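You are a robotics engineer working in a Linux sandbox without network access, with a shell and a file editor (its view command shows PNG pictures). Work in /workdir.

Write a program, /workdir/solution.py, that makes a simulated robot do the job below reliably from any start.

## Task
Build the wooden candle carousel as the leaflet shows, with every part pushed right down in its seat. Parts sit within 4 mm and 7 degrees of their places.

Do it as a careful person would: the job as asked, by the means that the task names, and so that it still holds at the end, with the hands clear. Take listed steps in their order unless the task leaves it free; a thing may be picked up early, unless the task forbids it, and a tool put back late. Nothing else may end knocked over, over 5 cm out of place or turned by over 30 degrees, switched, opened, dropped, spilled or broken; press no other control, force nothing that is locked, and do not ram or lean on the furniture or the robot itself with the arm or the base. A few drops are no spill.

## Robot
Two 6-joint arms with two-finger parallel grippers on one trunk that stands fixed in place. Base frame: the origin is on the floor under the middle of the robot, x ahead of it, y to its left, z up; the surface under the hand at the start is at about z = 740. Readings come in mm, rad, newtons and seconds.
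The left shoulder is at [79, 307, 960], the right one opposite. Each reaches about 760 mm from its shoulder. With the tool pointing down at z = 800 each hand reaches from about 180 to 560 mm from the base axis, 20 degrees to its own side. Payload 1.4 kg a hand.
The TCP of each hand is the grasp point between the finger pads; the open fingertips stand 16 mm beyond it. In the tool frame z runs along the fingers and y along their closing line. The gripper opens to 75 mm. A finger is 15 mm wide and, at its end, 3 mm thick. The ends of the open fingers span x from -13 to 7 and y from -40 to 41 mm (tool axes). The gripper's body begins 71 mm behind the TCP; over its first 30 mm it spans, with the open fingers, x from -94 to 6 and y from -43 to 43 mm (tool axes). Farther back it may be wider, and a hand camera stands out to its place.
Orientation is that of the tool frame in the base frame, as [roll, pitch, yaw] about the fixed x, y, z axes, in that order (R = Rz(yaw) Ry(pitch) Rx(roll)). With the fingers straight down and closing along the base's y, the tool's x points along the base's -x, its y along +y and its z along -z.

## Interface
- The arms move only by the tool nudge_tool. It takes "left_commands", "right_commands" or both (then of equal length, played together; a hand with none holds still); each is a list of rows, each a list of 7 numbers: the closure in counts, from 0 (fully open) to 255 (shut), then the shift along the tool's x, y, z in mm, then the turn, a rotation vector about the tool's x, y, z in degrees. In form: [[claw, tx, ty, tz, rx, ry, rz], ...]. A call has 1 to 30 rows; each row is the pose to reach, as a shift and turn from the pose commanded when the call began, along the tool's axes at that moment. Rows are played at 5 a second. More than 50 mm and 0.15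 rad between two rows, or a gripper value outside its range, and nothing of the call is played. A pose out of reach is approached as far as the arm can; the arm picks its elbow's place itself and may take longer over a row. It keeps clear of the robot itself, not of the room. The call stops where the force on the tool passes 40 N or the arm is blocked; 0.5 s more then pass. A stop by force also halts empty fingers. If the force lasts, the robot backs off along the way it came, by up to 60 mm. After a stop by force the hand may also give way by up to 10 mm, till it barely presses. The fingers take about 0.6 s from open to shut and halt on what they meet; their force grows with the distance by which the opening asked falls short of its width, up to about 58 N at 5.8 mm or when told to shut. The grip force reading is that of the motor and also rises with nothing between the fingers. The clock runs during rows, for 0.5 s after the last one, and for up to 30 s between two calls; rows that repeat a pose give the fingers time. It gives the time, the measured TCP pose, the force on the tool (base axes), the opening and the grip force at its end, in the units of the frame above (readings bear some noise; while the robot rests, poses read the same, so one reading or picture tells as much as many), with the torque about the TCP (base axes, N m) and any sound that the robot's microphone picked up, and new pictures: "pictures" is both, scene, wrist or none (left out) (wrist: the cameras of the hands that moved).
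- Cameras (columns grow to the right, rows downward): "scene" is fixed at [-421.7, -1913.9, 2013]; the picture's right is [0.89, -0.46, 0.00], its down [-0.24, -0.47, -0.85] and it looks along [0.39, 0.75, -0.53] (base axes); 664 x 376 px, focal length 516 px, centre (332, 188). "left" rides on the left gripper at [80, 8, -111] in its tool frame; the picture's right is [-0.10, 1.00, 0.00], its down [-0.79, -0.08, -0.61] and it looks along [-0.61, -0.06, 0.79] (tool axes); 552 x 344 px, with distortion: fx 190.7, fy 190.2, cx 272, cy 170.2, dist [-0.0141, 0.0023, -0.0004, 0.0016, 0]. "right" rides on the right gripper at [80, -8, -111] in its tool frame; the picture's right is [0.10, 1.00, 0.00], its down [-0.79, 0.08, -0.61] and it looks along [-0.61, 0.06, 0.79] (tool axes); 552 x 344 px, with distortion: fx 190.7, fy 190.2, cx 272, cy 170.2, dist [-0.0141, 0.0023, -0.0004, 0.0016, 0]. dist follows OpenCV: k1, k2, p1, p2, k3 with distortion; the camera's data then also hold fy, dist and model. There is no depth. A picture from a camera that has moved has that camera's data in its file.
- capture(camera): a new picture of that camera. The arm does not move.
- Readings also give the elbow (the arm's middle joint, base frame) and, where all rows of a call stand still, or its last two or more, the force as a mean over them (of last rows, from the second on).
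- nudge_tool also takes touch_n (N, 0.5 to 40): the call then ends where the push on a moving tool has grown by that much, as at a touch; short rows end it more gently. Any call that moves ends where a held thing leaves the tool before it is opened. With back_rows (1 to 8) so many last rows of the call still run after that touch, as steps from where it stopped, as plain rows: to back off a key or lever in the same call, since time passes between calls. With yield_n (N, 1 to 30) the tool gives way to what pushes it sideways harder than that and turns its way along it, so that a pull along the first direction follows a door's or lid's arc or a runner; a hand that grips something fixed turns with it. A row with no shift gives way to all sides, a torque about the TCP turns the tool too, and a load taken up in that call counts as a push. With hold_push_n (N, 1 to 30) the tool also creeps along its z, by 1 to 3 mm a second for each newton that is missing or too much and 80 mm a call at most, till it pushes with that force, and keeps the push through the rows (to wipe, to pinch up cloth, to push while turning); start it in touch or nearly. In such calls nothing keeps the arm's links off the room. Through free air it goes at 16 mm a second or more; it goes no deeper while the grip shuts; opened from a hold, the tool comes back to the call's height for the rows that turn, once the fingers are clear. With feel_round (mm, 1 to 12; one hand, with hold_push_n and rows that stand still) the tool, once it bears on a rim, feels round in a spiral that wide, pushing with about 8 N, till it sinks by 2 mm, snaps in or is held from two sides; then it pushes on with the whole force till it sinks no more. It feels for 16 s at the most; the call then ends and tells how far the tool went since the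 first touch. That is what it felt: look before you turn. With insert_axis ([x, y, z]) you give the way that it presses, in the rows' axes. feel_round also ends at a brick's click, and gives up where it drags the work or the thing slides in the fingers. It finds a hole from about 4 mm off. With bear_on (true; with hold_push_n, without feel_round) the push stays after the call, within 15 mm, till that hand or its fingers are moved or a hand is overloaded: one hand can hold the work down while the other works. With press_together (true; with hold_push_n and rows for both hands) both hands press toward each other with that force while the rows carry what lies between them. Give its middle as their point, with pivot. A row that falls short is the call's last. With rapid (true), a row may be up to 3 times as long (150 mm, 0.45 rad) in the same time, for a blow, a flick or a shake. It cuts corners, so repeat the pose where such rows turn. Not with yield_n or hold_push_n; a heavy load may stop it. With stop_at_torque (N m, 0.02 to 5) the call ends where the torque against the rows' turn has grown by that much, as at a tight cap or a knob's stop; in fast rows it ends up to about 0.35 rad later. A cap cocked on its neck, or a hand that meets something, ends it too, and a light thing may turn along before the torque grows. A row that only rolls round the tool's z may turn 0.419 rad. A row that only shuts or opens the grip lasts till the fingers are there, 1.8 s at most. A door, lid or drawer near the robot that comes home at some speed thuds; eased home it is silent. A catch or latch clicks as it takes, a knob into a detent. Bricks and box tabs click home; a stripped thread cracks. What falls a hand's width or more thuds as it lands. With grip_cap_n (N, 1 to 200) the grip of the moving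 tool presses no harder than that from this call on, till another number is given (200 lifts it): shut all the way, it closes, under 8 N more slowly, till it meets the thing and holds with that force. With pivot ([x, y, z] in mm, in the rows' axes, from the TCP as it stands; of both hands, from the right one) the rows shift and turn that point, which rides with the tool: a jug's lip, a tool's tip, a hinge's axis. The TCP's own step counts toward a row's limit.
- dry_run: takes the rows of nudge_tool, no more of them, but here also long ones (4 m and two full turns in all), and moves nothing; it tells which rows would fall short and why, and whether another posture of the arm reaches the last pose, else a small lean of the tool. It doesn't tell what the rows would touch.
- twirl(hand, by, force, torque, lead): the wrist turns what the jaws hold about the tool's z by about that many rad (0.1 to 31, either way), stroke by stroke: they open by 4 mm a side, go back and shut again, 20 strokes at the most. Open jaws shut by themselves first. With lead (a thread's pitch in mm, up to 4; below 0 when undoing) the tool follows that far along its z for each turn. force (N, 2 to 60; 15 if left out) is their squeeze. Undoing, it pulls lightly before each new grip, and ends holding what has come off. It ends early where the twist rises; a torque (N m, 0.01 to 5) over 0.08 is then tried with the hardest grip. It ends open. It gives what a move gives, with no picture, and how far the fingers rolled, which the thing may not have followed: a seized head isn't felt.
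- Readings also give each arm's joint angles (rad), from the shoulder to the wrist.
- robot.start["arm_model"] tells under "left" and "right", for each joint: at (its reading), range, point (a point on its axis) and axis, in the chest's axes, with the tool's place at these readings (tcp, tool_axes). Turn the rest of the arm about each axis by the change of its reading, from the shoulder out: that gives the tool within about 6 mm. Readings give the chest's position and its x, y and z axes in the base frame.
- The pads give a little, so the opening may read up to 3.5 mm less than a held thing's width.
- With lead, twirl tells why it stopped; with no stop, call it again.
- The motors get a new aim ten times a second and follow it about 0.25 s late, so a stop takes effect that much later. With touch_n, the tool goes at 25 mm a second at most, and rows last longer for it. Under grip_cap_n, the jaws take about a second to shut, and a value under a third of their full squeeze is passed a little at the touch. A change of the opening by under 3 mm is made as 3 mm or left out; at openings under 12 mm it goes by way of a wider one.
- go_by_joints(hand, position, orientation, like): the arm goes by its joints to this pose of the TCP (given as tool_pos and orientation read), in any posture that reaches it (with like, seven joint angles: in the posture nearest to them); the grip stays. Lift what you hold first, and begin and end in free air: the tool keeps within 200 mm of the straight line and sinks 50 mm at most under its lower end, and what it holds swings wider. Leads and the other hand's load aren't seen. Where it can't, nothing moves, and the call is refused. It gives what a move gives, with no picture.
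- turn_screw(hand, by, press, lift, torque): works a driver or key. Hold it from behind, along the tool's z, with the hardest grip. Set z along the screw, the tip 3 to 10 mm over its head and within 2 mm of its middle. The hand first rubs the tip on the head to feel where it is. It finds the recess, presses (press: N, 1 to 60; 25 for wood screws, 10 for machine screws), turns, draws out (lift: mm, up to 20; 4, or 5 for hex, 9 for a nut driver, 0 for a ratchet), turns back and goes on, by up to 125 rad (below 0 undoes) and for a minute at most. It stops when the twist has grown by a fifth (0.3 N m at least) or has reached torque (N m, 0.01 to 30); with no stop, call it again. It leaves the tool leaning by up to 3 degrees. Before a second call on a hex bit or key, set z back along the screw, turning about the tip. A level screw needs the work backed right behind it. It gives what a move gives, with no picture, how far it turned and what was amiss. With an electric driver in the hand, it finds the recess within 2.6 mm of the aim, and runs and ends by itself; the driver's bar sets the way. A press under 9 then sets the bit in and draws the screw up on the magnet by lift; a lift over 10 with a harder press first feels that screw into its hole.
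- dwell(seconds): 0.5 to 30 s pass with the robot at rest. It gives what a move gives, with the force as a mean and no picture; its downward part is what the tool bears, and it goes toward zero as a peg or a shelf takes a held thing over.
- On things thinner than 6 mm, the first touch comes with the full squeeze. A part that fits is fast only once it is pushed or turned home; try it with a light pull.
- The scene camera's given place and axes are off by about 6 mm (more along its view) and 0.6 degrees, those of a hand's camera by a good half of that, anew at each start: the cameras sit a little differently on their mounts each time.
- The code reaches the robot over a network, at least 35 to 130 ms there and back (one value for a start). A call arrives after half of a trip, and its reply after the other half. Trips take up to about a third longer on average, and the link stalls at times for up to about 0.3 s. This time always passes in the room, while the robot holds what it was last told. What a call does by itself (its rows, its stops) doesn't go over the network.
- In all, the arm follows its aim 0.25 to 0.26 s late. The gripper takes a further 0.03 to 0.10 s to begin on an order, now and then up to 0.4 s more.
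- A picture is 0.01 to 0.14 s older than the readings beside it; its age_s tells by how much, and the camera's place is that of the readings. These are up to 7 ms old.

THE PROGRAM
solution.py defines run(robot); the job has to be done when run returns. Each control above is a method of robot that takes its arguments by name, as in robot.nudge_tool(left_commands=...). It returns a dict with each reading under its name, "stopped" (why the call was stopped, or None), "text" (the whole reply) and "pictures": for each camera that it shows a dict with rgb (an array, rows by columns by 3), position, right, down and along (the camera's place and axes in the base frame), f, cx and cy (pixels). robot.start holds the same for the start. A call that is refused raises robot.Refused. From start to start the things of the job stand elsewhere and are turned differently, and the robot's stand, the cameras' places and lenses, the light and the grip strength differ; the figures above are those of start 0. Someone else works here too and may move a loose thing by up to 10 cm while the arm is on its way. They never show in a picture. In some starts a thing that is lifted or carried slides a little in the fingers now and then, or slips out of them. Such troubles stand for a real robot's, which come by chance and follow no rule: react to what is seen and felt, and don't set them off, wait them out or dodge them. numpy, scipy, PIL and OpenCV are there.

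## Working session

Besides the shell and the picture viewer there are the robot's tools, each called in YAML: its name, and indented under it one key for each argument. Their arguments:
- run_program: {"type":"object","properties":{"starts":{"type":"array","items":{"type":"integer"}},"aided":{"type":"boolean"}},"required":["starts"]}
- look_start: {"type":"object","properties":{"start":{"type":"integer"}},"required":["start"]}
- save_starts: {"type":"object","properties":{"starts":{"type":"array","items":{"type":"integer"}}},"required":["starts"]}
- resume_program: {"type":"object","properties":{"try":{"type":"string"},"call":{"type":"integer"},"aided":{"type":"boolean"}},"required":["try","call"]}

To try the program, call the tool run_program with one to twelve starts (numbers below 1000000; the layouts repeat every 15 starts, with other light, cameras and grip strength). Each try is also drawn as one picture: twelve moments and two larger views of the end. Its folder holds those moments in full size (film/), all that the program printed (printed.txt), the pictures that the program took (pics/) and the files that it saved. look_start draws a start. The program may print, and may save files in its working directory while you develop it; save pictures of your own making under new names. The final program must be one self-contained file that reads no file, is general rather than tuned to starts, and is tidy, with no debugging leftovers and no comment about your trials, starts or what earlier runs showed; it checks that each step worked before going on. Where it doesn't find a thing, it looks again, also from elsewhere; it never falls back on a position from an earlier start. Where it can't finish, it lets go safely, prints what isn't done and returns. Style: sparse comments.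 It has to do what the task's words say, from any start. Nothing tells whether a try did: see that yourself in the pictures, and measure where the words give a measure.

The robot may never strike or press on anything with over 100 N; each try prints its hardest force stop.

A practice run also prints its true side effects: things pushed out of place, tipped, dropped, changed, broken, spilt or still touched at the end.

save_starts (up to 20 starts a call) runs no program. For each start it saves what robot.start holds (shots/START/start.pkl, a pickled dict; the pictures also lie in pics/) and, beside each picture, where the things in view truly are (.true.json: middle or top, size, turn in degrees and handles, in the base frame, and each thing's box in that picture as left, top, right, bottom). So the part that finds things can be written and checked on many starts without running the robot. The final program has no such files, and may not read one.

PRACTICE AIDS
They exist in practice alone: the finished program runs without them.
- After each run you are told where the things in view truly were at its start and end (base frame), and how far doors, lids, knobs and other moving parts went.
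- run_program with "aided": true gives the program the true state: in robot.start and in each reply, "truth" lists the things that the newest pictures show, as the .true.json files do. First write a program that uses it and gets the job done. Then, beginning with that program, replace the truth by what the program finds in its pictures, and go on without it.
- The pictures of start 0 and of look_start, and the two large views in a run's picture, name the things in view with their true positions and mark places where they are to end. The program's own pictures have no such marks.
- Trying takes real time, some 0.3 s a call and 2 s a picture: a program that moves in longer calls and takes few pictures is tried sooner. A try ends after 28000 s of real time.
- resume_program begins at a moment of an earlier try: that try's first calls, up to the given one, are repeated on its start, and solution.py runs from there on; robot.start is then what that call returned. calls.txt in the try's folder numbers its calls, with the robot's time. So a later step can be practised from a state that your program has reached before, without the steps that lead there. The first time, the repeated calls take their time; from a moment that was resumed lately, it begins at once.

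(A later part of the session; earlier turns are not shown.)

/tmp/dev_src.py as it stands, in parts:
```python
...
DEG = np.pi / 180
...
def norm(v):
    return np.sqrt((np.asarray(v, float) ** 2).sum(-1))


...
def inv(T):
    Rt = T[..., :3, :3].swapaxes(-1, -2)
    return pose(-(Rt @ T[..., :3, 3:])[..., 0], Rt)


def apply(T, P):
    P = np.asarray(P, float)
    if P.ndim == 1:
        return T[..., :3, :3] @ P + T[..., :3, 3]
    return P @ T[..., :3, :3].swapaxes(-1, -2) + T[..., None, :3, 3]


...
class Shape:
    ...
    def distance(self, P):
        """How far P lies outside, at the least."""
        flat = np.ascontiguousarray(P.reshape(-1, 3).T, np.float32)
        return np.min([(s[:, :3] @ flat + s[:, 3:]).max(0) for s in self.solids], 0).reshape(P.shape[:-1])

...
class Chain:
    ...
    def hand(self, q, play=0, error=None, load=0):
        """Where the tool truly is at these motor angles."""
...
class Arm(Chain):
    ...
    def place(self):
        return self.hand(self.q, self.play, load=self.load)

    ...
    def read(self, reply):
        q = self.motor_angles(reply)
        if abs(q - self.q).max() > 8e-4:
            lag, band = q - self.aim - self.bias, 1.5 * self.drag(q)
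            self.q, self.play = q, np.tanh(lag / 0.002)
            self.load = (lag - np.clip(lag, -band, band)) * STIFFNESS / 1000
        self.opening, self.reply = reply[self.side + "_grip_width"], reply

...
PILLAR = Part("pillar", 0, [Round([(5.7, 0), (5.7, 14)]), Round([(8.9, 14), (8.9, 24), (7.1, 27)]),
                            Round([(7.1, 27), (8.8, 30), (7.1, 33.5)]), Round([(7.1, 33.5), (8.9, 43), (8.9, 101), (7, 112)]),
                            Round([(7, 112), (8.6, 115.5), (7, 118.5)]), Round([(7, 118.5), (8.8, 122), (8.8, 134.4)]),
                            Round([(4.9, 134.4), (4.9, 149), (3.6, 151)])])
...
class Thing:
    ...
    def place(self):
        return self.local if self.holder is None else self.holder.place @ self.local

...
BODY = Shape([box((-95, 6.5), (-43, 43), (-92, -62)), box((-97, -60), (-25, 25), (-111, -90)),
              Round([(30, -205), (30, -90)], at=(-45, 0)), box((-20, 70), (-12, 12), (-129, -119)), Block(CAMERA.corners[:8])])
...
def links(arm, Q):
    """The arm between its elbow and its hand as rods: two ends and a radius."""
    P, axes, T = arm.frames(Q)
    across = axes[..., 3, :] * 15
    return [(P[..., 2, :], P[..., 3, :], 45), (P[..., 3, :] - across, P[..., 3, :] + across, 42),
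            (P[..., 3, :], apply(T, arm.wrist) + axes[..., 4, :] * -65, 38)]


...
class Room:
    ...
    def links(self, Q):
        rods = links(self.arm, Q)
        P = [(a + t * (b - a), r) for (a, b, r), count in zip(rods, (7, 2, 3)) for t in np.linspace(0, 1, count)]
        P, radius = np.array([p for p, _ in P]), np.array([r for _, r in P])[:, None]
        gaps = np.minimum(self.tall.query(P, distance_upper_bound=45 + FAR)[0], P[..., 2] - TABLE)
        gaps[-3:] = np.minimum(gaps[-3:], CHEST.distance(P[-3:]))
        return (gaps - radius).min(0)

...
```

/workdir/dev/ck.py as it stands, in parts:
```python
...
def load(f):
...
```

```bash
cd /workdir; cat src/10_arm.py src/12_motion.py; head -c 1500 runs/038_start21/sends.txt; python3 dev/mm.py 3 038:21:83 038:21:84 038:21:85 038:21:86 038:21:93 038:21:108
```

```text
# ---------------------------------------------------------------- arm

JOINTS = [0, 1, 3, 4, 5, 6]
# Errors of an arm: joint zeros, sag per N m, play by last motion, play by load, the arm's mounting,
# link lengths, the camera's mounting, its lens, and what is left over in the present posture.
ZERO, SAG, PLAY, LOAD, STAND, LINK, MOUNT, LENS, REST = (
    slice(a, b) for a, b in itertools.pairwise((0, 6, 12, 18, 24, 30, 33, 39, 42, 48)))
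ERRORS = 48
ERROR_MEAN = np.zeros(ERRORS)
ERROR_MEAN[SAG] = 0, 7e-4, 4e-4, 5e-3, 6e-3, 5e-3
ERROR_MEAN[PLAY] = 2.7e-3, 6e-4, 1e-4, 1e-4, 1.2e-3, 8e-4
ERROR_MEAN[LOAD] = 0, 5e-4, 0, 1e-3, 1e-3, 1e-3
ERROR_SPREAD = np.r_[0.015, 0.012, 0.012, 0.04, 0.04, 0.04, 1e-6, 2e-4, 5e-4, 2e-3, 3e-3, 2e-3, [4e-4] * 6,
                     1e-6, 1e-3, 1e-6, [1e-3] * 3, 4, 4, 4, 0.012, 0.012, 1e-6, [2e-3] * 3,
                     [2.5] * 3, [0.004] * 3, 0.006, 0.6, 0.6, [0.3] * 3, [1.2e-3] * 3]


class Chain:
    """Kinematics of one arm, with the errors between its motors and its hand."""

    def __init__(self, start, side):
        model, chest = start["arm_model"][side], np.array(start["chest position"])
        self.side, self.sign = side, 1 if side == "left" else -1
        self.at = np.array(model["at"])[JOINTS]
        self.low, self.high = np.array(model["range"])[JOINTS].T
        self.points = np.array(model["point"])[JOINTS] + chest
        self.axes = unit(np.array(model["axis"])[JOINTS])
        self.tool = pose(np.array(model["tcp"]) + chest,
                         Rotation.from_matrix(np.array(model["tool_axes"]).T).as_matrix())
        roll = self.tool[:3, 2]
        wrist = self.points[5] + roll * ((self.points[4] - self.points[5]) @ roll)
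        self.wrist = apply(inv(self.tool), wrist)
        self.reach0 = norm((self.points[1] - self.points[0])[:2])
        self.links = norm(np.diff([*self.points[1:4], wrist], axis=0))
        self.plain0 = self.plain_angles(self.tool)[0]
        self.sense = np.sign(np.diag(self.plain_angles(self.fk(self.at + 0.01 * np.eye(6)))[0] - self.plain0))
        along = unit([-0.6095, -0.0600 * self.sign, 0.7906])
        right = unit(np.cross([-0.7868, -0.0770 * self.sign, -0.6123], along))
        self.mount0 = pose([80, 8.2 * self.sign, -111], np.array([right, np.cross(along, right), along]).T)
        self.error, self.cast = ERROR_MEAN.copy(), np.ones(3)

    def frames(self, q):
        q = np.asarray(q, float)
        R = rotation((q - self.at)[..., None] * self.axes)
        steps = pose(self.points - (R @ self.points[..., None])[..., 0], R)
        for j in range(1, 6):
            steps[..., j, :, :] = steps[..., j - 1, :, :] @ steps[..., j, :, :]
        points = (steps[..., :3, :3] @ self.points[..., None])[..., 0] + steps[..., :3, 3]
        axes = (steps[..., :3, :3] @ self.axes[..., None])[..., 0]
        return points, axes, steps[..., 5, :, :] @ self.tool

    def fk(self, q):
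        return self.frames(q)[2]

    def jacobian(self, q, point=None):
        points, axes, T = self.frames(q)
        return np.c_[np.cross(axes, (T[:3, 3] if point is None else point) - points), axes].T

    def plain_angles(self, T):
        w = apply(T, self.wrist) - [*self.points[0, :2], self.points[1, 2]]
        azimuth = np.arctan2(w[..., 1], w[..., 0])
        R = rotation(np.multiply.outer(-azimuth, UP)) @ T[..., :3, :3]
        pitch = np.arctan2(R[..., 0, 2], -R[..., 2, 2])
        a, b, c = self.links
        r = np.hypot(w[..., 0], w[..., 1]) - self.reach0 - c * np.sin(pitch)
        z = w[..., 2] + c * np.cos(pitch)
        bend = (r * r + z * z - a * a - b * b) / (2 * a * b)
        elbow = np.arccos(np.clip(bend, -1, 1))
        upper = np.arctan2(z, r) + np.arctan2(b * np.sin(elbow), a + b * np.cos(elbow))
        angles = [azimuth, upper, elbow, pitch - upper + elbow, np.arcsin(np.clip(R[..., 1, 2], -1, 1)),
                  np.arctan2(R[..., 1, 0], R[..., 1, 1])]
        return np.stack(angles, -1), bend

    def ik(self, T):
        """Joint angles, and the least room (rad) that they leave to a limit; below 0 is out of reach."""
        angles, bend = self.plain_angles(T)
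        q = self.at + self.sense * (angles - self.plain0)
        room = np.minimum(q - self.low, self.high - q).min(-1)
        straightest = 0.4 + abs(self.error[ZERO][3])
        return q, np.minimum(room, 0.5 * (angles[..., 2] - straightest) - np.maximum(bend - 1, 0))

    def weight_torque(self, q):
        P, axes, T = self.frames(q)
        masses = [(P[..., 1, :] + P[..., 2, :]) / 2, (P[..., 2, :] + P[..., 3, :]) / 2,
                  (P[..., 3, :] + P[..., 4, :]) / 2, P[..., 5, :], apply(T, [-35.0, 0, -100])]
        torque = 0
        for k, (centre, kg) in enumerate(zip(masses, (1.3, 1.0, 0.45, 0.4, 0.8))):
            moment = (np.cross(centre[..., None, :] - P, -UP) * axes).sum(-1)
            torque = torque + 9.81e-3 * kg * moment * (np.arange(6) <= k + 1)
        return torque

    def hand(self, q, play=0, error=None, load=0):
        """Where the tool truly is at these motor angles."""
        e = self.error if error is None else error
        torque = self.weight_torque(q) + load
        P, _, T = self.frames(q + e[..., ZERO] + e[..., SAG] * torque + e[..., PLAY] * play
                              + e[..., LOAD] * np.tanh(torque / 0.1))
        T = shifted(T, (np.diff(P[..., 1:5, :], axis=-2) * e[..., LINK, None]).sum(-2))
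        stand = pose(self.points[0])
        return moved(moved(stand, e[..., STAND]) @ inv(stand) @ T, e[..., REST])

    def mount(self, error=None):
        return moved(self.mount0, (self.error if error is None else error)[..., MOUNT])

    def solve(self, T, rounds=1):
        """Motor angles that truly bring the tool to T, and their room."""
        q, room = self.ik(T)
        for _ in range(rounds):
            q, room = self.ik(T @ inv(self.hand(q)) @ self.fk(q))
        return q, room

    def error_jacobian(self, q, play, camera):
        e = self.error + np.r_[np.zeros((1, ERRORS)), 1e-5 * np.eye(ERRORS)]
        T = self.hand(q, play, e) @ (self.mount(e) if camera else np.eye(4))
        return offset(T[1:], T[0]).T / 1e-5

    def motor_angles(self, reading):
        """Joint readings, refined by the finer reading of the tool's place."""
        q = np.array(reading[self.side + "_joint angles"])[JOINTS]
        T = pose(reading[self.side + "_tool_pos"],
                 Rotation.from_euler("xyz", reading[self.side + "_orientation"]).as_matrix())
        w = np.r_[[1 / 0.08] * 3, [1 / 4e-4] * 3]
        J = self.jacobian(q) * w[:, None]
        return q + np.linalg.solve(J.T @ J + np.eye(6) / 4e-4 ** 2, J.T @ (w * offset(T, self.fk(q))))


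# The joints are springs with friction: N mm per rad, and how far they trail their aim, bare and for each N m.
STIFFNESS = np.array([80, 80, 80, 10, 10, 10]) * 1e3
DRAG = np.array([4.2, 4.6, 4, 8.2, 7.5, 6.2]) * 1e-3
DRAG_BY_LOAD = np.array([0, 1.35, 0.8, 1.5, 0, 0]) * 1e-3
STEP_SPREAD = np.array([1.5, 3.5, 3.5, 3.3, 2.3, 3]) * 1e-3
OPEN = 75.0


class Stopped(Exception):
    pass


class Arm(Chain):
    """Moves one arm by its joints."""

    def __init__(self, robot, side):
        super().__init__(robot.start, side)
        self.robot, self.other, self.claw = robot, None, 0
        self.q = self.aim = self.motor_angles(robot.start)
        self.play, self.bias, self.load = np.zeros(6), np.zeros(6), np.zeros(6)
        self.read(robot.start)

    @property
    def place(self):
        return self.hand(self.q, self.play, load=self.load)

    def drag(self, q):
        return DRAG + DRAG_BY_LOAD * abs(self.weight_torque(q))

    def read(self, reply):
        q = self.motor_angles(reply)
        if abs(q - self.q).max() > 8e-4:
            lag, band = q - self.aim - self.bias, 1.5 * self.drag(q)
            self.q, self.play = q, np.tanh(lag / 0.002)
            self.load = (lag - np.clip(lag, -band, band)) * STIFFNESS / 1000
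        self.opening, self.reply = reply[self.side + "_grip_width"], reply

    def send(self, aims, claws=None, **options):
        claws = np.broadcast_to(self.claw if claws is None else claws, len(aims))
        steps = [self.path(pair, 44) for pair in itertools.pairwise([self.aim, *aims])]
        aims, claws = np.concatenate(steps), np.repeat(claws, [len(s) for s in steps])
        for k in range(0, len(aims), 30):
            T = inv(self.fk(self.aim)) @ self.fk(aims[k:k + 30])
            rows = np.c_[claws[k:k + 30], T[:, :3, 3], rotvec(T[:, :3, :3]) / DEG]
            try:
                reply = self.robot.nudge_tool(**{self.side + "_commands": rows.tolist()}, **options)
            except self.robot.Refused as refusal:
                raise Stopped(str(refusal)) from refusal
            self.aim, self.claw = aims[k:k + 30][-1], claws[k:k + 30][-1]
            self.read(reply)
            self.other.read(reply)
            if reply["stopped"]:
                self.aim = self.q
                raise Stopped(reply["stopped"])

    def lead(self, Q):
        """Aims that make the joints follow Q in spite of their friction."""
        at, sense, aims = self.q, np.zeros(6), []
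        for q, drag in zip(Q, self.drag(np.array(Q))):
            go = abs(q - at) > 1.5e-3
            at, sense = np.where(go, q, at), np.where(go, np.sign(q - at), sense)
            aims.append(q + sense * drag - self.bias)
        return np.array(aims), sense

    def follow(self, Q, push=None, claws=None, **options):
        """Goes along motor angles, a row each. push is the force (N) on a point that each row adds."""
        aims, sense = self.lead(Q)
        if push is not None:
            extra = np.array([self.jacobian(q, p)[:3].T @ f / STIFFNESS for q, p, f in zip(Q, *push)])
            aims = aims + extra * next((s for s in (1, 0.8, 0.6, 0.4, 0.2) if self.allows(aims + s * extra)), 0)
        self.send(aims, claws, **options)
        return sense

    def allows(self, Q):
        T = self.fk(Q)
        return self.ik(T)[1].min() > 0.003 - 0.1 * (Q[:, 2].min() < 0.6) and CHEST.distance(apply(T, BODY_TIPS)).min() > 2

    def path(self, corners, step):
        """Rows through these motor angles."""
        rows = []
        for a, b in itertools.pairwise(corners):
            T = self.fk(np.linspace(a, b, 21))
            d = offset(T[1:], T[:-1])
            count = int(20 * max(norm(d[:, :3]).max() / step, norm(d[:, 3:]).max() / min(0.13, step / 300))) + 1
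            rows += list(np.linspace(a, b, count + 1)[1:])
        return rows

    def line(self, T, step):
        """Motor angles along the straight way to T."""
        start = self.place
        d = offset(T, start)
        count = int(max(norm(d[:3]) / step, norm(d[3:]) / min(0.1, step / 100))) + 1
        Q, slack = self.solve(moved(start, np.linspace(0, 1, count + 1)[1:, None] * d), 2)
        if slack.min() < min(self.ik(self.fk(self.q))[1], 0) - 0.02:
            raise Stopped("out of reach")
        return list(Q)

    def move(self, Q):
        """Goes through free air, and learns from where it ends how the joints lie off their aims."""
        start = self.q
        sense = self.follow([*Q, Q[-1]])
        miss = self.q - Q[-1]
        if abs(miss).max() > 0.1:
            raise Stopped("the arm fell short")
        if abs(miss).max() > 0.024:
            #D note("  resync", self.side, miss / DEG, self.q / DEG)
            self.sync()
            self.follow([Q[-1]] * 3)
        else:
            sure = (abs(Q[-1] - start) > 0.02) & (sense == np.sign(Q[-1] - start))
            self.bias = np.clip(self.bias + sure * (0.25 * np.clip(miss, -0.01, 0.01) - 0.1 * self.bias), -0.009, 0.009)

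    def step(self, change):
        """Moves some joints a little, while friction holds the others, and learns from how far they got."""
        start, sense = self.q, np.sign(change)
        self.send([start + change + sense * self.drag(start) - self.bias] * 2)
        stuck = abs(self.q - start) < 0.2 * abs(change)
        miss = np.where(stuck, -sense * np.clip(abs(change), 0.002, 0.005), 0.6 * abs(sense) * (self.q - start - change))
        self.bias = np.clip(self.bias + np.clip(miss, -0.005, 0.005), -0.016, 0.016)

    def home_in(self, point, target, height, tolerance):
        """Brings a point of the tool to where the shoulder alone would lower it, by about height, onto target."""
        for _ in range(9):
            p = apply(self.place, point)
            J = self.jacobian(self.q, p)[:3]
            level = (J - np.outer(J[:, 1], J[2] / J[2, 1]))[:2].T
            levers = norm(level) + 1e-6
            pairs = [list(pair) for pair in itertools.combinations((0, 2, 3, 4), 2)]
            joints = [1] + min(pairs, key=lambda k: (STEP_SPREAD[k] * levers[k] + 40 / levers[k]).sum()
                               / (abs(np.linalg.det(unit(level[k]))) + 1e-6))
            change = np.zeros(6)
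            change[joints] = np.linalg.solve(J[:, joints], target - p)
            miss, sink = change * levers, -change[1] * J[2, 1]
            change[abs(miss) < tolerance] = 0
            if height and sink < 0.35 * height:
                change[:] = 0
            if abs(sink - height) > 1.2 + 0.3 * height:
                change[1] = (height - sink) / J[2, 1]
            if not change.any():
                break
            self.step(change)
        #D note("    home_in", _, miss, sink)

    def lower(self, point, height, rows):
        """Brings a point of the tool to this height by the shoulder alone, so that friction holds the other joints."""
        p = apply(self.place, point)
        change = (height - p[2]) / self.jacobian(self.q, p)[2, 1]
        turns = np.r_[np.arange(rows) + 1, rows] / rows * change + np.sign(change) * self.drag(self.q)[1]
        self.send(self.q - self.bias + np.outer(turns, np.eye(6)[1]))

    def feel_down(self, point, heights):
        """Lowers a point of the tool to these heights until the other joints give way. Tells whether they have."""
        start = self.q
        for height in heights:
            self.lower(point, height, 2)
            if norm(self.jacobian(self.q, apply(self.place, point))[:3] @ ((self.q - start) * [1, 0, 1, 1, 1, 1])) > 0.3:
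                return True
        return False

    def relax(self):
        self.send([self.q - self.bias] * 2)

    def sync(self):
        """Makes the robot's aim the pose that the arm is in."""
        q, T = self.q, self.fk(self.q)
        with contextlib.suppress(self.robot.Refused):
            self.read(self.robot.go_by_joints(hand=self.side, position=T[:3, 3].tolist(),
                                              orientation=Rotation.from_matrix(T[:3, :3]).as_euler("xyz").tolist()))
            self.aim, self.bias, self.load = q, np.zeros(6), np.zeros(6)

    def grip(self, opening, force=None, rows=1):
        claw = 255 * (1 - np.clip(opening, 0, OPEN) / OPEN)
        self.send([self.aim] * rows, claw, **({} if force is None else {"grip_cap_n": force}))

    def view(self):
        picture = self.robot.capture(camera=self.side)["pictures"][self.side]
        return View(picture, self, self.q, self.play, self.opening)
1 2.4 7 follow -0.68257 0.08888 1.79205 1.26302 1.58833 -0.67549 -0.68257 0.08888 1.79205 1.26302 1.58833 -0.67549 -0.74501 0.05234 1.5005 1.27618 1.55125 -0.03264 -0.74209 0.06631 1.50644 1.2705 1.56378 -0.04171 0.0 0.0 0.0 0.0 0.0 0.0 -0.1 -0.6 -2.7
-1 5.9 14 follow 0.71254 0.17321 1.54861 1.40706 1.5588 0.70701 0.71254 0.17321 1.54861 1.40706 1.5588 0.70701 -0.74497 0.05218 1.50076 1.25823 1.55884 -0.04513 -0.74916 0.0606 1.50604 1.27021 1.56461 -0.04175 0.0 0.0 0.0 0.0 0.0 0.0 2.2 -0.3 0.2
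1 9.5 14 follow -0.74403 0.06611 1.50606 1.27027 1.55973 -0.04218 -0.74501 0.05234 1.5005 1.27618 1.55125 -0.03264 -0.72077 0.31674 1.47232 0.77984 1.63783 -1.56846 -0.72323 0.30732 1.47189 0.79472 1.63027 -1.55893 -0.00032 0.00023 -0.00065 0.0 0.00126 -0.00072 -1.5 -2.1 -0.5
1 11.9 8 follow -0.72323 0.30732 1.47189 0.79472 1.63027 -1.55893 -0.72077 0.31674 1.47232 0.77984 1.63783 -1.56846 -0.3622 0.35144 1.56031 0.51072 1.36364 -1.82639 -0.36348 0.34023 1.55821 0.52287 1.37596 -1.82041 -0.00032 0.00193 -0.00279 0.0013 0.0008 0.00037 3.2 0.6 2.1
1 14.2 8 follow -0.36348 0.34023 1.55821 0.52287 1.37596 -1.82041 -0.3622 0.35144 1.56031 0.51072 1.36364 -1.82639 0.2909 0.42856 1.36694 0.70271 1.90054 -1.59058 0.28921 0.42375 1.37116 0.6941 1.88806 -1.60034 0.00052 0.00275 -4e-05 0.00138 0.00173 0.00019 -3.8 1.9 -1.7
1 16.6 8 follow 0.28921 0.42375 1.37116 0.6941 1.88806 -1.60034 0.2909 0.42856 1.36694 0.70271 1.90054 -1.59058 0.66547 0.38145 1.43137 0.55149 1.52277 -1.51318 0.66074 0.39054 
```

```bash
cd /workdir; cat src/50_grasps.py src/64_move.py; cat dev/ck.py
```

```text
# ---------------------------------------------------------------- grasps

BACK = pose([0, 0, -35])
RISE = 32
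ALL_ROUND = np.arange(0, 360, 7.5)


def pinches(centres, closings, depths, cost=0.0, tilts=ALL_ROUND):
    """Tool poses with the pads at these depths on the centres, and their costs."""
    y = unit(closings)
    z = unit(np.cross(y, np.where(abs(y[:, 2:]) > 0.9, EX, UP)))
    frames = pose(R=np.stack([np.cross(y, z), y, z], -1))[:, None] @ turn(EY, (90 - np.array(tilts)) * DEG)
    G = np.array([pose(c) @ frames @ pose([(d - 8) / -6, 0, -d]) for d in depths for c in centres]).reshape(-1, 4, 4)
    return G, np.repeat(cost + 0.012 * np.maximum(np.array(depths) - 4, 0) ** 2, len(G) // len(depths))


def about(axis, first, rolls, leans=(0,)):
    """Both senses of the directions that first takes when it leans toward axis and rolls about it."""
    near = np.concatenate([rotation(np.outer(rolls, axis) * DEG) @ (first * np.cos(a * DEG) + axis * np.sin(a * DEG))
                           for a in leans])
    return np.r_[near, -near]


def rod(heights, depths, cost=0.0, leans=(0,), tilts=ALL_ROUND):
    return pinches(np.outer(heights, UP), about(UP, EY, range(0, 180, 15), leans), depths, cost, tilts)


def bar(xs, z, closings, depths, cost=0.0):
    return pinches([(x, 0, z) for x in xs], closings, depths, cost)


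def grasp_families(part):
    """The grasps that are fit for seating the part, and those that will only carry it."""
    square, askew = np.array([EY, -EY]), (-14, 14)
    if part is CROSSBAR:
        return ([bar((-58, -46, -34, -22, 22, 34, 46, 58), 8, square, (8, 10, 12))],
                [bar((-58, -30, 30, 58), 7, about(EX, EY, range(-20, 21, 10), (-12, 0, 12)), (7, 9, 11, 13), 1),
                 pinches([(x, y, 7) for x in (-30, 30) for y in (-7, 7)], np.array([UP, -UP]), (10, 13), 1)])
    if part is VANE:
        return ([bar((13, 17, 22), 7.5, square, (7, 10))],
                [bar((10, 20), 6.35, about(EX, EY, (0, 90), (-15, 0, 15)), (4, 9, 12, 14), 1),
                 bar((10, 20), 6.35, about(EX, EY, (15, 75, 105, 165), (-15, 0, 15)), (4, 9, 12, 14), 1.5),
                 bar((10, 20), 6.35, about(EX, EY, (30, 45, 60, 120, 135, 150)), (4, 9, 12), 2),
                 pinches(np.outer((-7, -10), UP), np.array([EX, -EX, EY, -EY]), (7, 10, 12), 1),
                 bar((60, 76), 7.35, about(EX, BLADE[:3, 2], [0]), (4, 10), 2)])
    if part is HUB:
        return ([rod((22, 24), (10, 12)), rod((24, 26), (8, 10), 0.5, tilts=(40, 48, 52, 55))],
                [rod((33.4, 36), (4, 8), 1, (-25, 0, 25)), rod([7.5], (9, 12), 1)])
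    if part is TURNTABLE:
        return [rod((19, 21, 23), (8, 10, 12), tilts=(55.5, 57, 58.5, 60))], [rod((19, 22), (8, 11))]
    if part is TREE:
        return [rod([29.5], (5, 9))], [rod([28.5], (6, 11), 1.5, askew)]
    if part is BASE:
        return [rod([29], (9, 11))], []
    heights = {SPINDLE: (110, 130, 150), PILLAR: (62, 78, 94), CANDLE: (38, 46, 54)}[part]
    return [rod(heights, (1, 7, 13))], [rod([part.middle[2]], (7, 13), 1.5, askew)]


def squared(part, local, opening=None):
    """The part's place in the hand once the pads have turned it to lie flat between them."""
    R, centre = local[:3, :3], apply(inv(local), UP * 10)
    if part is VANE and (centre[0] > 35 or abs(R[1, 0]) > 0.7) or part is HUB:
        return local
    before, spine = (R[:, 0], centre * EX + UP * (6.35 if part is VANE else 7)) if part in (VANE, CROSSBAR) else (R[:, 2], centre * UP)
    after, roll = unit(before * [1, 0, 1]), np.arctan2(*abs(R[1, :0:-1])) / DEG
    if part is VANE:
        opening = opening or (9 if roll < 37 else 15 if roll < 68 else 12)
    if part is CROSSBAR or part is VANE and opening < 13.5:
        before = R[:, 2] if (opening > 10.4 if part is VANE else roll > 45) else R[:, 1]
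        after = EY * np.sign(before[1])
    pivot, angle = apply(local, spine), np.arccos(np.clip(before @ after, -1, 1))
    return pose(pivot * [1, 0, 1]) @ turn(unit(np.cross(before, after)), angle) @ pose(-pivot) @ local


def opening_for(width):
    return np.minimum(width + 18, OPEN)


def cheapest(cost, count, scatter=1.0):
    k = np.nonzero(np.isfinite(cost))[0]
    return k[np.argsort(cost[k] + scatter * RANDOM.normal(size=len(k)))[:count]]


def penalty(x, least, ample):
    return np.where(x < least, np.inf, 2 * (np.maximum(ample - x, 0) / (ample - least)) ** 2)


def stretch(arm, T, least):
    """What it would cost the arm to reach T, were there nothing but the table."""
    cost = np.full(T.shape[:-2], np.inf)
    k = (norm(T[..., :2, 3] - arm.points[0, :2]) < 790) & (T[..., 2, 2] < 0.3)
    k[k] = (T[k][:, 2, :3] @ BODY_TIPS.T).min(-1) + T[k][:, 2, 3] > TABLE + 5
    k[k] = arm.ik(T[k])[1] > least - 0.3
    q, slack = arm.solve(T[k])
    cost[k] = penalty(slack, least, 0.3) + 0.5 * (q[:, 4] - np.pi / 2) ** 2 + 0.15 * q[:, 5] ** 2
    return cost


def tightness(room, T, opening, grace):
    q, slack = room.arm.solve(T)
    cost = penalty(room.fingers(T, opening, False), 1 - grace, 6) + penalty(np.minimum(room.body(T), room.links(q)), 5 - grace, 20)
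    return np.where(slack < 0.032 - 0.004 * grace, np.inf, cost)


def crowding(room, T, opening, lift, grace=0.0):
    """What it costs to be at T between the things in the room, to back off from there and to rise by lift."""
    cost = np.where(room.fingertips(T, opening) < 1 - max(grace, 0), np.inf, 0)
    for poses in (T, T @ BACK, shifted(T, UP * lift)):
        k = np.isfinite(cost)
        cost[k] = np.maximum(cost[k], tightness(room, poses[k], opening[k], grace))
    return cost


def arrival(room, step, goals, grasps, width, grace=0.0):
    """What it costs to bring a part to the goals: to seat it if a step is given, else to set it down."""
    T = goals @ grasps
    cost = crowding(room, T, opening_for(width), step.lift if step else 30, grace)
    k = np.isfinite(cost)
    if step and step.part in PEGS and k.any():
        lean = np.c_[np.zeros((k.sum(), 3)), np.cross(UP, unit(T[k, :3, 1] * [1, 1, 0])) * PEGS[step.part][0]]
        leaning = [moved(shifted(goals[k], UP * step.depth), s * lean) @ inv(goals[k]) @ T[k] for s in (1, -1)]
        cost[k] = np.maximum(cost[k], np.minimum(*(tightness(room, L, width[k], grace) for L in leaning)))
    return cost


@functools.cache
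class Grasps:
    """All grasps of a part, as tool poses in its frame."""

    def __init__(self, part):
        exact, rough = grasp_families(part)
        self.part = part
        self.poses, self.cost = (np.concatenate(c) for c in zip(*exact, *rough))
        self.exact = np.arange(len(self.cost)) < sum(len(cost) for _, cost in exact)
        self.width, self.held = np.full(len(self.cost), np.nan), self.poses.copy()

    def squeeze(self, k):
        """Centres the jaws on the part, measures their width and rules out grasps that bear badly."""
        points = np.r_[self.part.surface, self.part.edges[:, :3]].astype(np.float32)
        k = k[np.isnan(self.width[k])]
        for some in np.array_split(np.sort(k), len(k) // 64 + 1) if len(k) else ():
            G = self.poses[some]
            x, y, z = np.moveaxis(apply(inv(G), near_box(points, G[:, :3, 3], 60)), -1, 0)
            outside = np.max([x - 6.5, z - 16, 0.8 * (np.minimum(-5 + 0.57 * (z - 16), -13 + 0.95 * (z - 2)) - x)], 0)
            pad = (outside < -2) & (z > -18)
            firm, touched = (np.stack([np.where(on, s * y, -99).max(1) for s in (1, -1)], -1) for on in (pad, outside < 1.2))
            bearing = np.stack([pad & (s * y > firm[:, j, None] - 0.8) for j, s in enumerate((1, -1))])
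            low, high = (np.stack([np.where(bearing, s * u, -99).max(2) * s for u in (x, z)], -1) for s in (-1, 1))
            askew = norm(np.maximum(low.max(0) - high.min(0), 0))
            G, width = G @ pose(np.outer(firm @ [0.5, -0.5], EY)), firm.sum(1)
            good = ((touched - firm).max(1) < 1.8) & (width > 2) & (width < OPEN - 10) & (askew < np.minimum(0.3 * width + 1, 6))
            if self.part is HUB:
                good &= ((width < 20) | (width > 57)) & ((touched - firm).max(1) < 0.6)
                self.exact[some] &= width > 17.6
            good &= least_gap(BODY, G, coarse(self.part, 5)) > 6
            for depth in (0, -12, -24):
                good[good] = least_gap(FINGER, G[good] @ pose([0, 0, depth]), coarse(self.part, 2.5),
                                       opening_for(width[good])) > 2.5
            if self.part is VANE:
                good &= width < 19
                beside = np.concatenate(apply(inv(VANE_HOLES[0]) @ VANE_HOLES[1::4], coarse(VANE, 2.5)))
                self.exact[some] &= np.min([least_gap(FINGER, T, beside, opening_for(width)) for T in (G, G @ BACK)], 0) > 1.5
            self.poses[some], self.width[some], self.cost[some] = G, width, np.where(good, self.cost[some], np.inf)
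            for j in some[good]:
                self.held[j] = inv(squared(self.part, inv(self.poses[j])))

    def at(self, room, place, exact, lift):
        """The grasps with which the arm can take the part from this place, and their costs."""
        T = place @ self.poses
        cost = np.where((self.exact | (not exact)) & (room.fingertips(T, 20) > 0), self.cost, np.inf)
        cost[np.isfinite(cost)] += stretch(room.arm, T[np.isfinite(cost)], 0.03)
        k = cheapest(cost, 1500, 1.5)
        self.squeeze(k)
        least = 17.6 if self.part is HUB and lift else 0  # the ball will turn the hub, but not carry it
        k = k[np.isfinite(self.cost[k]) & (self.exact[k] | (not exact)) & (self.width[k] > least)][:700]
        cost = cost[k] + crowding(room.around(place[:3, 3], 380), place @ self.poses[k], opening_for(self.width[k]), lift)
        return k[np.isfinite(cost)], cost[np.isfinite(cost)]

    def pairs(self, room, k, cost, goals, goal_cost, step):
        """The costs of bringing the part to each goal with each of these grasps."""
        rough = cost[:, None] + goal_cost + stretch(room.arm, goals @ self.held[k, None], 0.1 if step else 0.04)
        total, tried = np.full(rough.shape, np.inf), cheapest(rough.ravel(), 4000, 1.2)
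        for some in np.split(tried, range(800, len(tried), 800)):
            i, j = np.divmod(some[np.argsort(some % len(goals))], len(goals))
            total[i, j] = rough[i, j] + arrival(room, step, goals[j], self.held[k[i]], self.width[k[i]])
            if np.isfinite(total).sum() > 60:
                break
        return total


# ---------------------------------------------------------------- moving about

VANTAGES = (55, 45), (20, 65), (80, 15), (0, 45), (45, 0), (15, 15), (0, 0)


class Trouble(Exception):
    """Something isn't as planned, and the step has to be planned anew."""


class Mover:
    """Moves one arm at a time between the things."""

    def __init__(self, arms, world):
        self.arms, self.world = arms, world

    def held(self, arm):
        return next((t for t in self.world.things if t.holder is arm), None)

    def has_lost(self, arm):
        thing = self.held(arm)
        return thing is not None and arm.opening < max(0.5 * thing.width - 1, 1)

    def rooms(self, but=()):
        return [Room(self.world, arm, but) for arm in self.arms]

    def room(self, arm):
        return Room(self.world, arm, spacing=5, postures=[arm.other.q])

    def go(self, arm, q):
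        room, held = self.room(arm), self.held(arm)
        if room.gaps(q[None], arm.opening, held)[0] < -2:
            raise Trouble("something is in the way")
        way = room.way(arm.q, q, arm.opening, held, 24) or room.way(arm.q, q, arm.opening, held, 10)
        if way is None:
            raise Trouble("no free way")
        arm.move(arm.path(way, 32))

    def park(self, arm):
        if not is_parked(arm):
            self.go(arm, parked(arm))

    def travel(self, arm, T):
        q, slack = arm.solve(T, 2)
        if slack < 0.003:
            raise Trouble("out of reach")
        try:
            self.park(arm.other)
        except Trouble:
            self.park(arm)
            self.park(arm.other)
        self.go(arm, q)

    def vantage(self, arm, T, opening):
        """A free pose behind and above T."""
        poses = np.array([[shifted(T @ pose([0, 0, -back * t]), UP * up * t) for t in (1, 0.6, 0.3)] for back, up in VANTAGES])
        Q, slack = arm.solve(poses)
        room, held = Room(self.world, arm, spacing=5), self.held(arm)
        gaps = np.minimum(room.gaps(Q[:, 0], arm.opening, held), 8 + room.gaps(Q.reshape(-1, 6), opening, held).reshape(-1, 3).min(1))
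        return poses[np.argmax(np.minimum(gaps, 15) - 99 * (slack[:, :1] < [0.01, 0.05]).sum(1)), 0]

    def viewpoint(self, arm, point, bearing, floor):
        """A free pose, no lower than floor, from which the hand's camera sees the point past the fingers."""
        n = 8000
        heading = np.arctan2(*(point - arm.points[0])[1::-1]) + bearing + RANDOM.normal(0, 0.3, n)
        slope, distance = RANDOM.uniform(0.5, 1.4, n), RANDOM.uniform(170, 480, n)
        T = (aimed(heading + RANDOM.normal(0, 0.35, n), RANDOM.uniform(-0.4, 1.1, n))
             @ turn(EX, RANDOM.normal(0, 0.3, n)) @ turn(UP, RANDOM.normal(0, 0.4, n)))
        ray = np.c_[np.cos(heading) * np.cos(slope), np.sin(heading) * np.cos(slope), -np.sin(slope)]
        T[:, :3, 3] = point - ray * distance[:, None] - T[:, :3, :3] @ arm.mount()[:3, 3]
        x, y, z = apply(inv(T @ arm.mount()), point).T
        Q, slack = arm.solve(T)
        good = (abs(x) < 0.7 * z) & (abs(y + 0.38 * z) < 0.14 * z) & (slack > 0.12) & (T[:, 2, 3] > floor) & (T[:, 2, 3] < 1150)
        k = cheapest(np.where(good, distance / 100 + 2 * abs(slope - 1), np.inf), 40, 0.1)
        k = k[Room(self.world, arm, spacing=5).gaps(Q[k], arm.opening, self.held(arm)) > 20] if len(k) else k
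        return T[k[0]] if len(k) else None

    def post_lookout(self, worker, poses, sights, screens):
        """Brings the other hand's camera to where it sees these points from the side, while the worker is in these poses."""
        arm, point, n = worker.other, sights.mean(0), 12000
        heading = np.arctan2(*(point - arm.points[0])[1::-1]) + RANDOM.uniform(-1.3, 1.3, n)
        slope, distance = RANDOM.uniform(0.2, 1, n), RANDOM.uniform(170, 480, n)
        rays = aimed(heading, np.pi / 2 - slope)
        in_picture = turn(EY, RANDOM.normal(0, 0.3, n)) @ turn(EX, RANDOM.uniform(-0.62, -0.2, n))
        T = pose(point - rays[:, :3, 2] * distance[:, None]) @ rays @ turn(UP, RANDOM.normal(np.pi / 2, 0.7, n)) @ in_picture
        x, y, z = np.moveaxis(apply(inv(T), sights), -1, 0)
        across = unit((point - (poses[0] @ worker.mount())[:3, 3]) * [1, 1, 0])
        cost = distance / 70 + 2 * abs(slope - 0.6) + 5 * (np.c_[np.cos(heading), np.sin(heading)] @ across[:2]) ** 2
        cost += 4 * ((abs(x) > 1.1 * z) | (y < -0.8 * z) | (y > -0.1 * z)).mean(1)
        eyes, T = T[:, :3, 3], T @ inv(arm.mount())
        Q, slack = arm.ik(T)
        cost += penalty(slack, 0.1, 0.2) + np.where((T[:, 2, 3] < 1170) & (T[:, 0, 3] > 190), 0, np.inf)
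        room, free = Room(self.world, arm, spacing=5, postures=[worker.q, *worker.solve(poses)[0]]), []
        for k in np.array_split(cheapest(cost, 4000, 0.8), 10):
            if len(free) < 30 and len(k):
                k = k[room.links(Q[k]) > 15]
                Q[k], slack = arm.solve(T[k])
                cost[k] += penalty(room.gaps(Q[k], arm.opening), 15, 28) + penalty(slack, 0.05, 0.1)
                free += list(k[np.isfinite(cost[k])])
        screens = screens + hand_bodies(poses[0], worker.opening)
        free = sorted(sorted(free, key=cost.take)[:50], key=lambda k: cost[k] + 8 * hides(screens, eyes[k], sights, 2).mean())
        #D note("  lookout", np.isfinite(cost).sum(), len(free), *[f"c{cost[k]:.1f} hid {hides(screens, eyes[k], sights, 2).mean():.1f} d{distance[k]:.0f} el{slope[k] / DEG:.0f} az{wrap(heading[k] - np.arctan2(*across[1::-1])) / DEG:.0f}" for k in free[:1]])
        for k in free[:4]:
            with contextlib.suppress(Trouble):
                return self.go(arm, Q[k])

    def get_clear(self, arm):
        """Draws what the hand holds out of any seat, then moves the hand a little, the way that leaves it most room."""
        room, held = self.room(arm), self.held(arm)
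        if held:
            Q, slack = arm.solve(shifted(arm.place, np.outer(np.arange(0, 180, 6), UP)), 2)
            free = (room.load(held.part, arm.hand(Q) @ held.local) > 0.5).argmax()
            if free and slack[:free + 1].min() > 0:
                arm.move(list(Q[1:free + 1]))
        if room.gaps(arm.q[None], arm.opening, held)[0] < (5 if held else 12):
            back = -arm.place[:3, 2]
            ways = [arm.solve(shifted(arm.place, np.outer([4, 10, 20, 35], d))) for d in (UP, unit(UP + back), back)]
            merit = [room.gaps(Q, arm.opening, held).clip(max=12).sum() - 999 * (slack.min() < 0.01) for Q, slack in ways]
            if max(merit) > -500:
                arm.move(list(ways[np.argmax(merit)][0]))
# load(ckfile) -> Job with restored state and no robot
import sys,os,pickle; sys.path.insert(0,'/workdir/dev'); from build import source
open('/tmp/dev_src.py','w').write(source(True)); exec(compile(source(True),'/tmp/dev_src.py','exec')); RESUME=None; LOGNAME='/dev/stdout'
exec(compile(open('/workdir/dev/trace.py').read(),'/workdir/dev/trace.py','exec'))
class Fake:
    class Refused(Exception): pass
def load(f):
    global JOB
    Fake.start=pickle.load(open(os.path.dirname(f)+'/start.pkl','rb')); JOB=Job(Fake()); D=pickle.load(open(f,'rb')); v=None
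    if isinstance(D,tuple):
        D,side,pic=D[:3]
        if D['clutter'] is None: D['clutter']=pickle.load(open(os.path.dirname(f)+'/ck001.pkl','rb'))['clutter']; D['P']=D['P'].astype(float)
    restore(JOB,D)
    if os.path.basename(f)[0]=='v':
        a=JOB.arms[SIDES.index(side)]; pic['rgb']=cv2.imdecode(pic['rgb'],1); JOB.v=View(pic,a,a.q,a.play,a.opening); JOB.a=a
    return JOB
def topmap(job,s=1.0):
    w=job.world; im=np.zeros((int(620*s),int(1400*s),3),np.uint8)+40; px=lambda P:(np.c_[700-P[:,1],800-P[:,0]]*s).round().astype(np.int32)
    for P in w.clutter[np.argsort(w.clutter[:,2])]: cv2.circle(im,tuple(px(P[None])[0]),1,tuple(map(int,cv2.applyColorMap(np.uint8([[min(P[2]-740,255)]]),cv2.COLORMAP_JET)[0,0])),-1)
    for t in w.things:
        for h in t.part.hulls: cv2.polylines(im,[cv2.convexHull(px(apply(t.place,h)))],True,(255,255,255) if t.seat is None else (0,255,0),1)
    return im
if __name__=='__main__' and len(sys.argv)>1 and sys.argv[0].endswith('ck.py'):
    ims=[topmap(load(f),.6) for f in sys.argv[1:]]; ims+=[ims[0]*0]*(len(ims)%2)
    cv2.imwrite('/workdir/v/a.png',np.vstack([np.hstack(ims[i:i+2]) for i in range(0,len(ims),2)]))
```

```bash
cd /workdir; export OMP_NUM_THREADS=1 OPENBLAS_NUM_THREADS=1; grep -n "sends" dev/trace.py | head; cat > /tmp/g1.py <<'E'
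exec(open('/workdir/dev/ck.py').read().split("if __name__")[0])
np.set_printoptions(precision=1,suppress=True,linewidth=200)
j=load('/workdir/runs/038_start21/v0153.pkl'); arm=j.arms[1]
p=[t for t in j.world.things if t.part is PILLAR and t.seat==0][0]
P=apply(p.place,p.part.surface); print(p.place[:3,3])
for l in open('/workdir/runs/038_start21/sends.txt'):
    w=l.split()
    if w[0]=='-1' and 760<float(w[1])<816:
        x=np.array(w[4:],float); q0,aim0,aim,q=x[:24].reshape(4,6)
        T=arm.hand(q); X=apply(inv(T),P); d=BODY.distance(X); k=d.argmin()
        g=[min(norm(P-(a+t*(b-a))).min() for t in np.linspace(0,1,9))-r for a,b,r in links(arm,q)]
        print(w[1],w[2],w[3],T[:3,3],q/DEG,'body %.1f'%d[k],X[k],'links',np.array(g),'F',x[-3:], 'lag',(q-aim)/DEG)
E
python3 /tmp/g1.py | cat
```

```text
56:SENDS=open('sends.txt' if 'LOGNAME' not in globals() else '/dev/null','w',buffering=1)
[492.9 116.3 745.8]
781.7 18 follow [444.2 179.6 877.5] [ 63.4  50.3  76.4  -4.  133.6  26.6] body 84.7 [-30.1 -71.3  22.7] links [216.7 208.6 208.4] F [-1.6 -6.7  1.1] lag [-0.1 -1.   1.  -0.1 -0.3  0.5]
782.5 1 grip [444.1 179.6 877.7] [ 63.4  50.3  76.4  -4.  133.7  26.6] body 84.9 [-30.  -71.4  22.9] links [216.9 208.8 208.7] F [-1.8 -3.9  0.7] lag [-0.1 -1.   0.9 -0.1 -0.2  0.5]
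784.3 4 follow [493.8 186.5 808.7] [ 59.3  65.5  63.9  -8.2 130.4  23.7] body 18.8 [-58.1 -60.9 -43.2] links [146.1 137.1 136.6] F [-2.5 -4.6  0.5] lag [ 0.5 -0.8  0.6  0.7  0.8  1.1]
786.1 4 follow [521.5 188.1 799.7] [ 57.   71.   55.2  -6.3 128.4  21.9] body 13.6 [-56.9 -56.6 -69.5] links [119.1 110.3 111. ] F [ -7.2 -10.4   2.3] lag [ 0.3 -1.2  1.3 -1.1  0.4  0.8]
787.1 2 step [522.9 188.3 800.5] [ 57.1  71.3  54.8  -6.8 129.2  21.9] body 13.9 [-56.8 -56.9 -69.3] links [118.9 110.  111.4] F [0.2 1.3 0.2] lag [ 0.1 -1.  -0.2  1.  -0.4  0.2]
788.2 2 step [523.3 188.3 801.7] [ 57.1  71.3  54.8  -7.  129.4  21.9] body 13.8 [-55.9 -56.8 -69. ] links [119.1 110.2 111.7] F [-0.1 -0.2  0.2] lag [ 0.   0.3  0.2 -0.1 -0.5  0.1]
789.6 4 follow [529.7 189.6 801.5] [ 56.6  72.6  52.2  -5.9 128.6  21.3] body 13.8 [-53.2 -56.8 -75.5] links [113.4 104.5 106.7] F [-2.4 -5.   1.5] lag [ 0.3 -1.3  1.3 -1.4  0.9  0.6]
790.6 2 step [530.  189.1 798. ] [ 56.6  73.1  52.1  -6.5 129.   21.3] body 13.6 [-56.8 -56.6 -76.4] links [112.3 103.3 105.3] F [1.4 2.8 0.1] lag [ 0.1 -0.9  0.2  0.4 -0.1  0.2]
791.7 2 step [529.5 188.5 802.1] [ 56.6  72.2  53.   -6.7 128.9  21.3] body 12.9 [-53.5 -55.9 -74.4] links [114.  105.2 107. ] F [-0.4  1.5 -1.3] lag [-0.   1.1  1.3 -0.4  0.1  0.2]
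792.7 2 step [526.2 188.1 794.2] [ 56.8  72.4  54.5  -8.2 128.7  21.4] body 12.5 [-61.8 -55.5 -74.7] links [114.1 105.2 105.5] F [1.8 3.2 0.5] lag [ 0.2 -1.4  1.8 -0.7  0.9  0.2]
793.7 2 step [526.8 186.3 791.4] [ 56.8  72.4  56.3 -11.4 129.5  21.4] body 10.0 [-66.7 -53.  -74.4] links [113.9 104.9 103.7] F [1.7 2.3 0.1] lag [ 0.  -1.5  2.2 -0.9 -0.4  0.2]
794.8 2 step [526.4 186.4 796.5] [ 56.8  71.4  58.  -13.2 129.5  21.4] body 9.2 [-63.7 -52.2 -71.7] links [116.  107.2 105.6] F [ 2.2  3.7 -2.4] lag [ 0.1  0.6  2.  -0.6  0.2  0.2]
795.8 2 step [528.1 187.  794.9] [ 56.7  71.6  59.  -15.9 129.2  21.1] body 7.8 [-66.4 -50.8 -73.3] links [114.8 106.  103.1] F [1.1 3.3 3.8] lag [ 0.2 -1.8  1.4 -0.9 -0.2 -0.2]
796.9 2 step [526.3 186.2 798. ] [ 56.8  70.6  61.2 -18.1 129.2  21.1] body 6.4 [-65.6 -49.4 -70. ] links [117.6 109.  105.1] F [ 1.8  1.7 -0.5] lag [ 0.1  0.   2.5 -1.4  0.2  0.1]
797.9 2 step [528.8 187.3 799. ] [ 56.6  70.8  61.7 -20.6 129.1  21. ] body 5.3 [-66.2 -48.3 -71.2] links [116.2 107.8 103.3] F [-1.9  0.6  4.2] lag [ 0.2 -2.4  0.9  0.  -0.   0.1]
799.0 2 step [528.3 189.6 800.6] [ 56.8  70.9  61.9 -21.9 129.2  20.7] body 7.0 [-66.  -50.  -70.2] links [117.3 108.8 105. ] F [-0.2  0.   4.1] lag [ 0.1 -2.5  0.5  0.   0.2 -0.1]
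801.2 6 grip [528.9 188.8 801.3] [ 56.8  70.9  61.9 -22.  129.6  20.6] body 6.6 [-65.5 -49.6 -69.8] links [117.3 108.8 105.1] F [-2.6 -3.   6. ] lag [ 0.1 -2.5  0.5 -0.1  0.6 -0.2]
802.8 5 follow [522.6 185.9 812.3] [ 56.5  69.7  52.9  -0.5 126.9  21.5] body 11.5 [ -7.9 -54.5 -51.5] links [121.8 113.5 115.3] F [-1.6 -1.8 -3.4] lag [ 0.2  1.1  2.2 -0.4 -0.6  0.1]
804.4 3 follow [517.  185.  808.9] [ 56.8  69.5  52.8   1.7 126.4  21.6] body 12.4 [-16.1 -55.4 -50.7] links [124.4 116.1 117.4] F [ 3.9  6.9 -6.4] lag [-0.1  1.9  1.  -0.3 -0.4  0.3]
806.1 5 follow [491.7 176.6 815.4] [ 58.1  63.7  60.7   3.2 126.5  22.8] body 15.9 [-59.1 -58.9 -46.8] links [146.9 138.9 135.4] F [ 2.9  2.5 -3.9] lag [-0.1  2.4  0.7 -0.1 -1.4 -0. ]
813.0 28 follow [542.8 -27.1 887.1] [ 16.1  61.3  50.5  52.9  15.2 -76.2] body 197.9 [ 79.7  25.5 172.5] links [273.6 263.6 260.9] F [0.  0.5 0.7] lag [-0.1 -1.9  2.5 -2.4  0.4  1.2]
815.0 3 follow [541.4 -23.9 886.7] [ 16.4  61.9  49.3  54.   15.1 -76.4] body 195.1 [ 80.5  22.9 169.3] links [270.5 260.6 257.4] F [-6.4  0.8  0. ] lag [-0.2 -1.1  0.8 -1.1  0.4  0.8]
```

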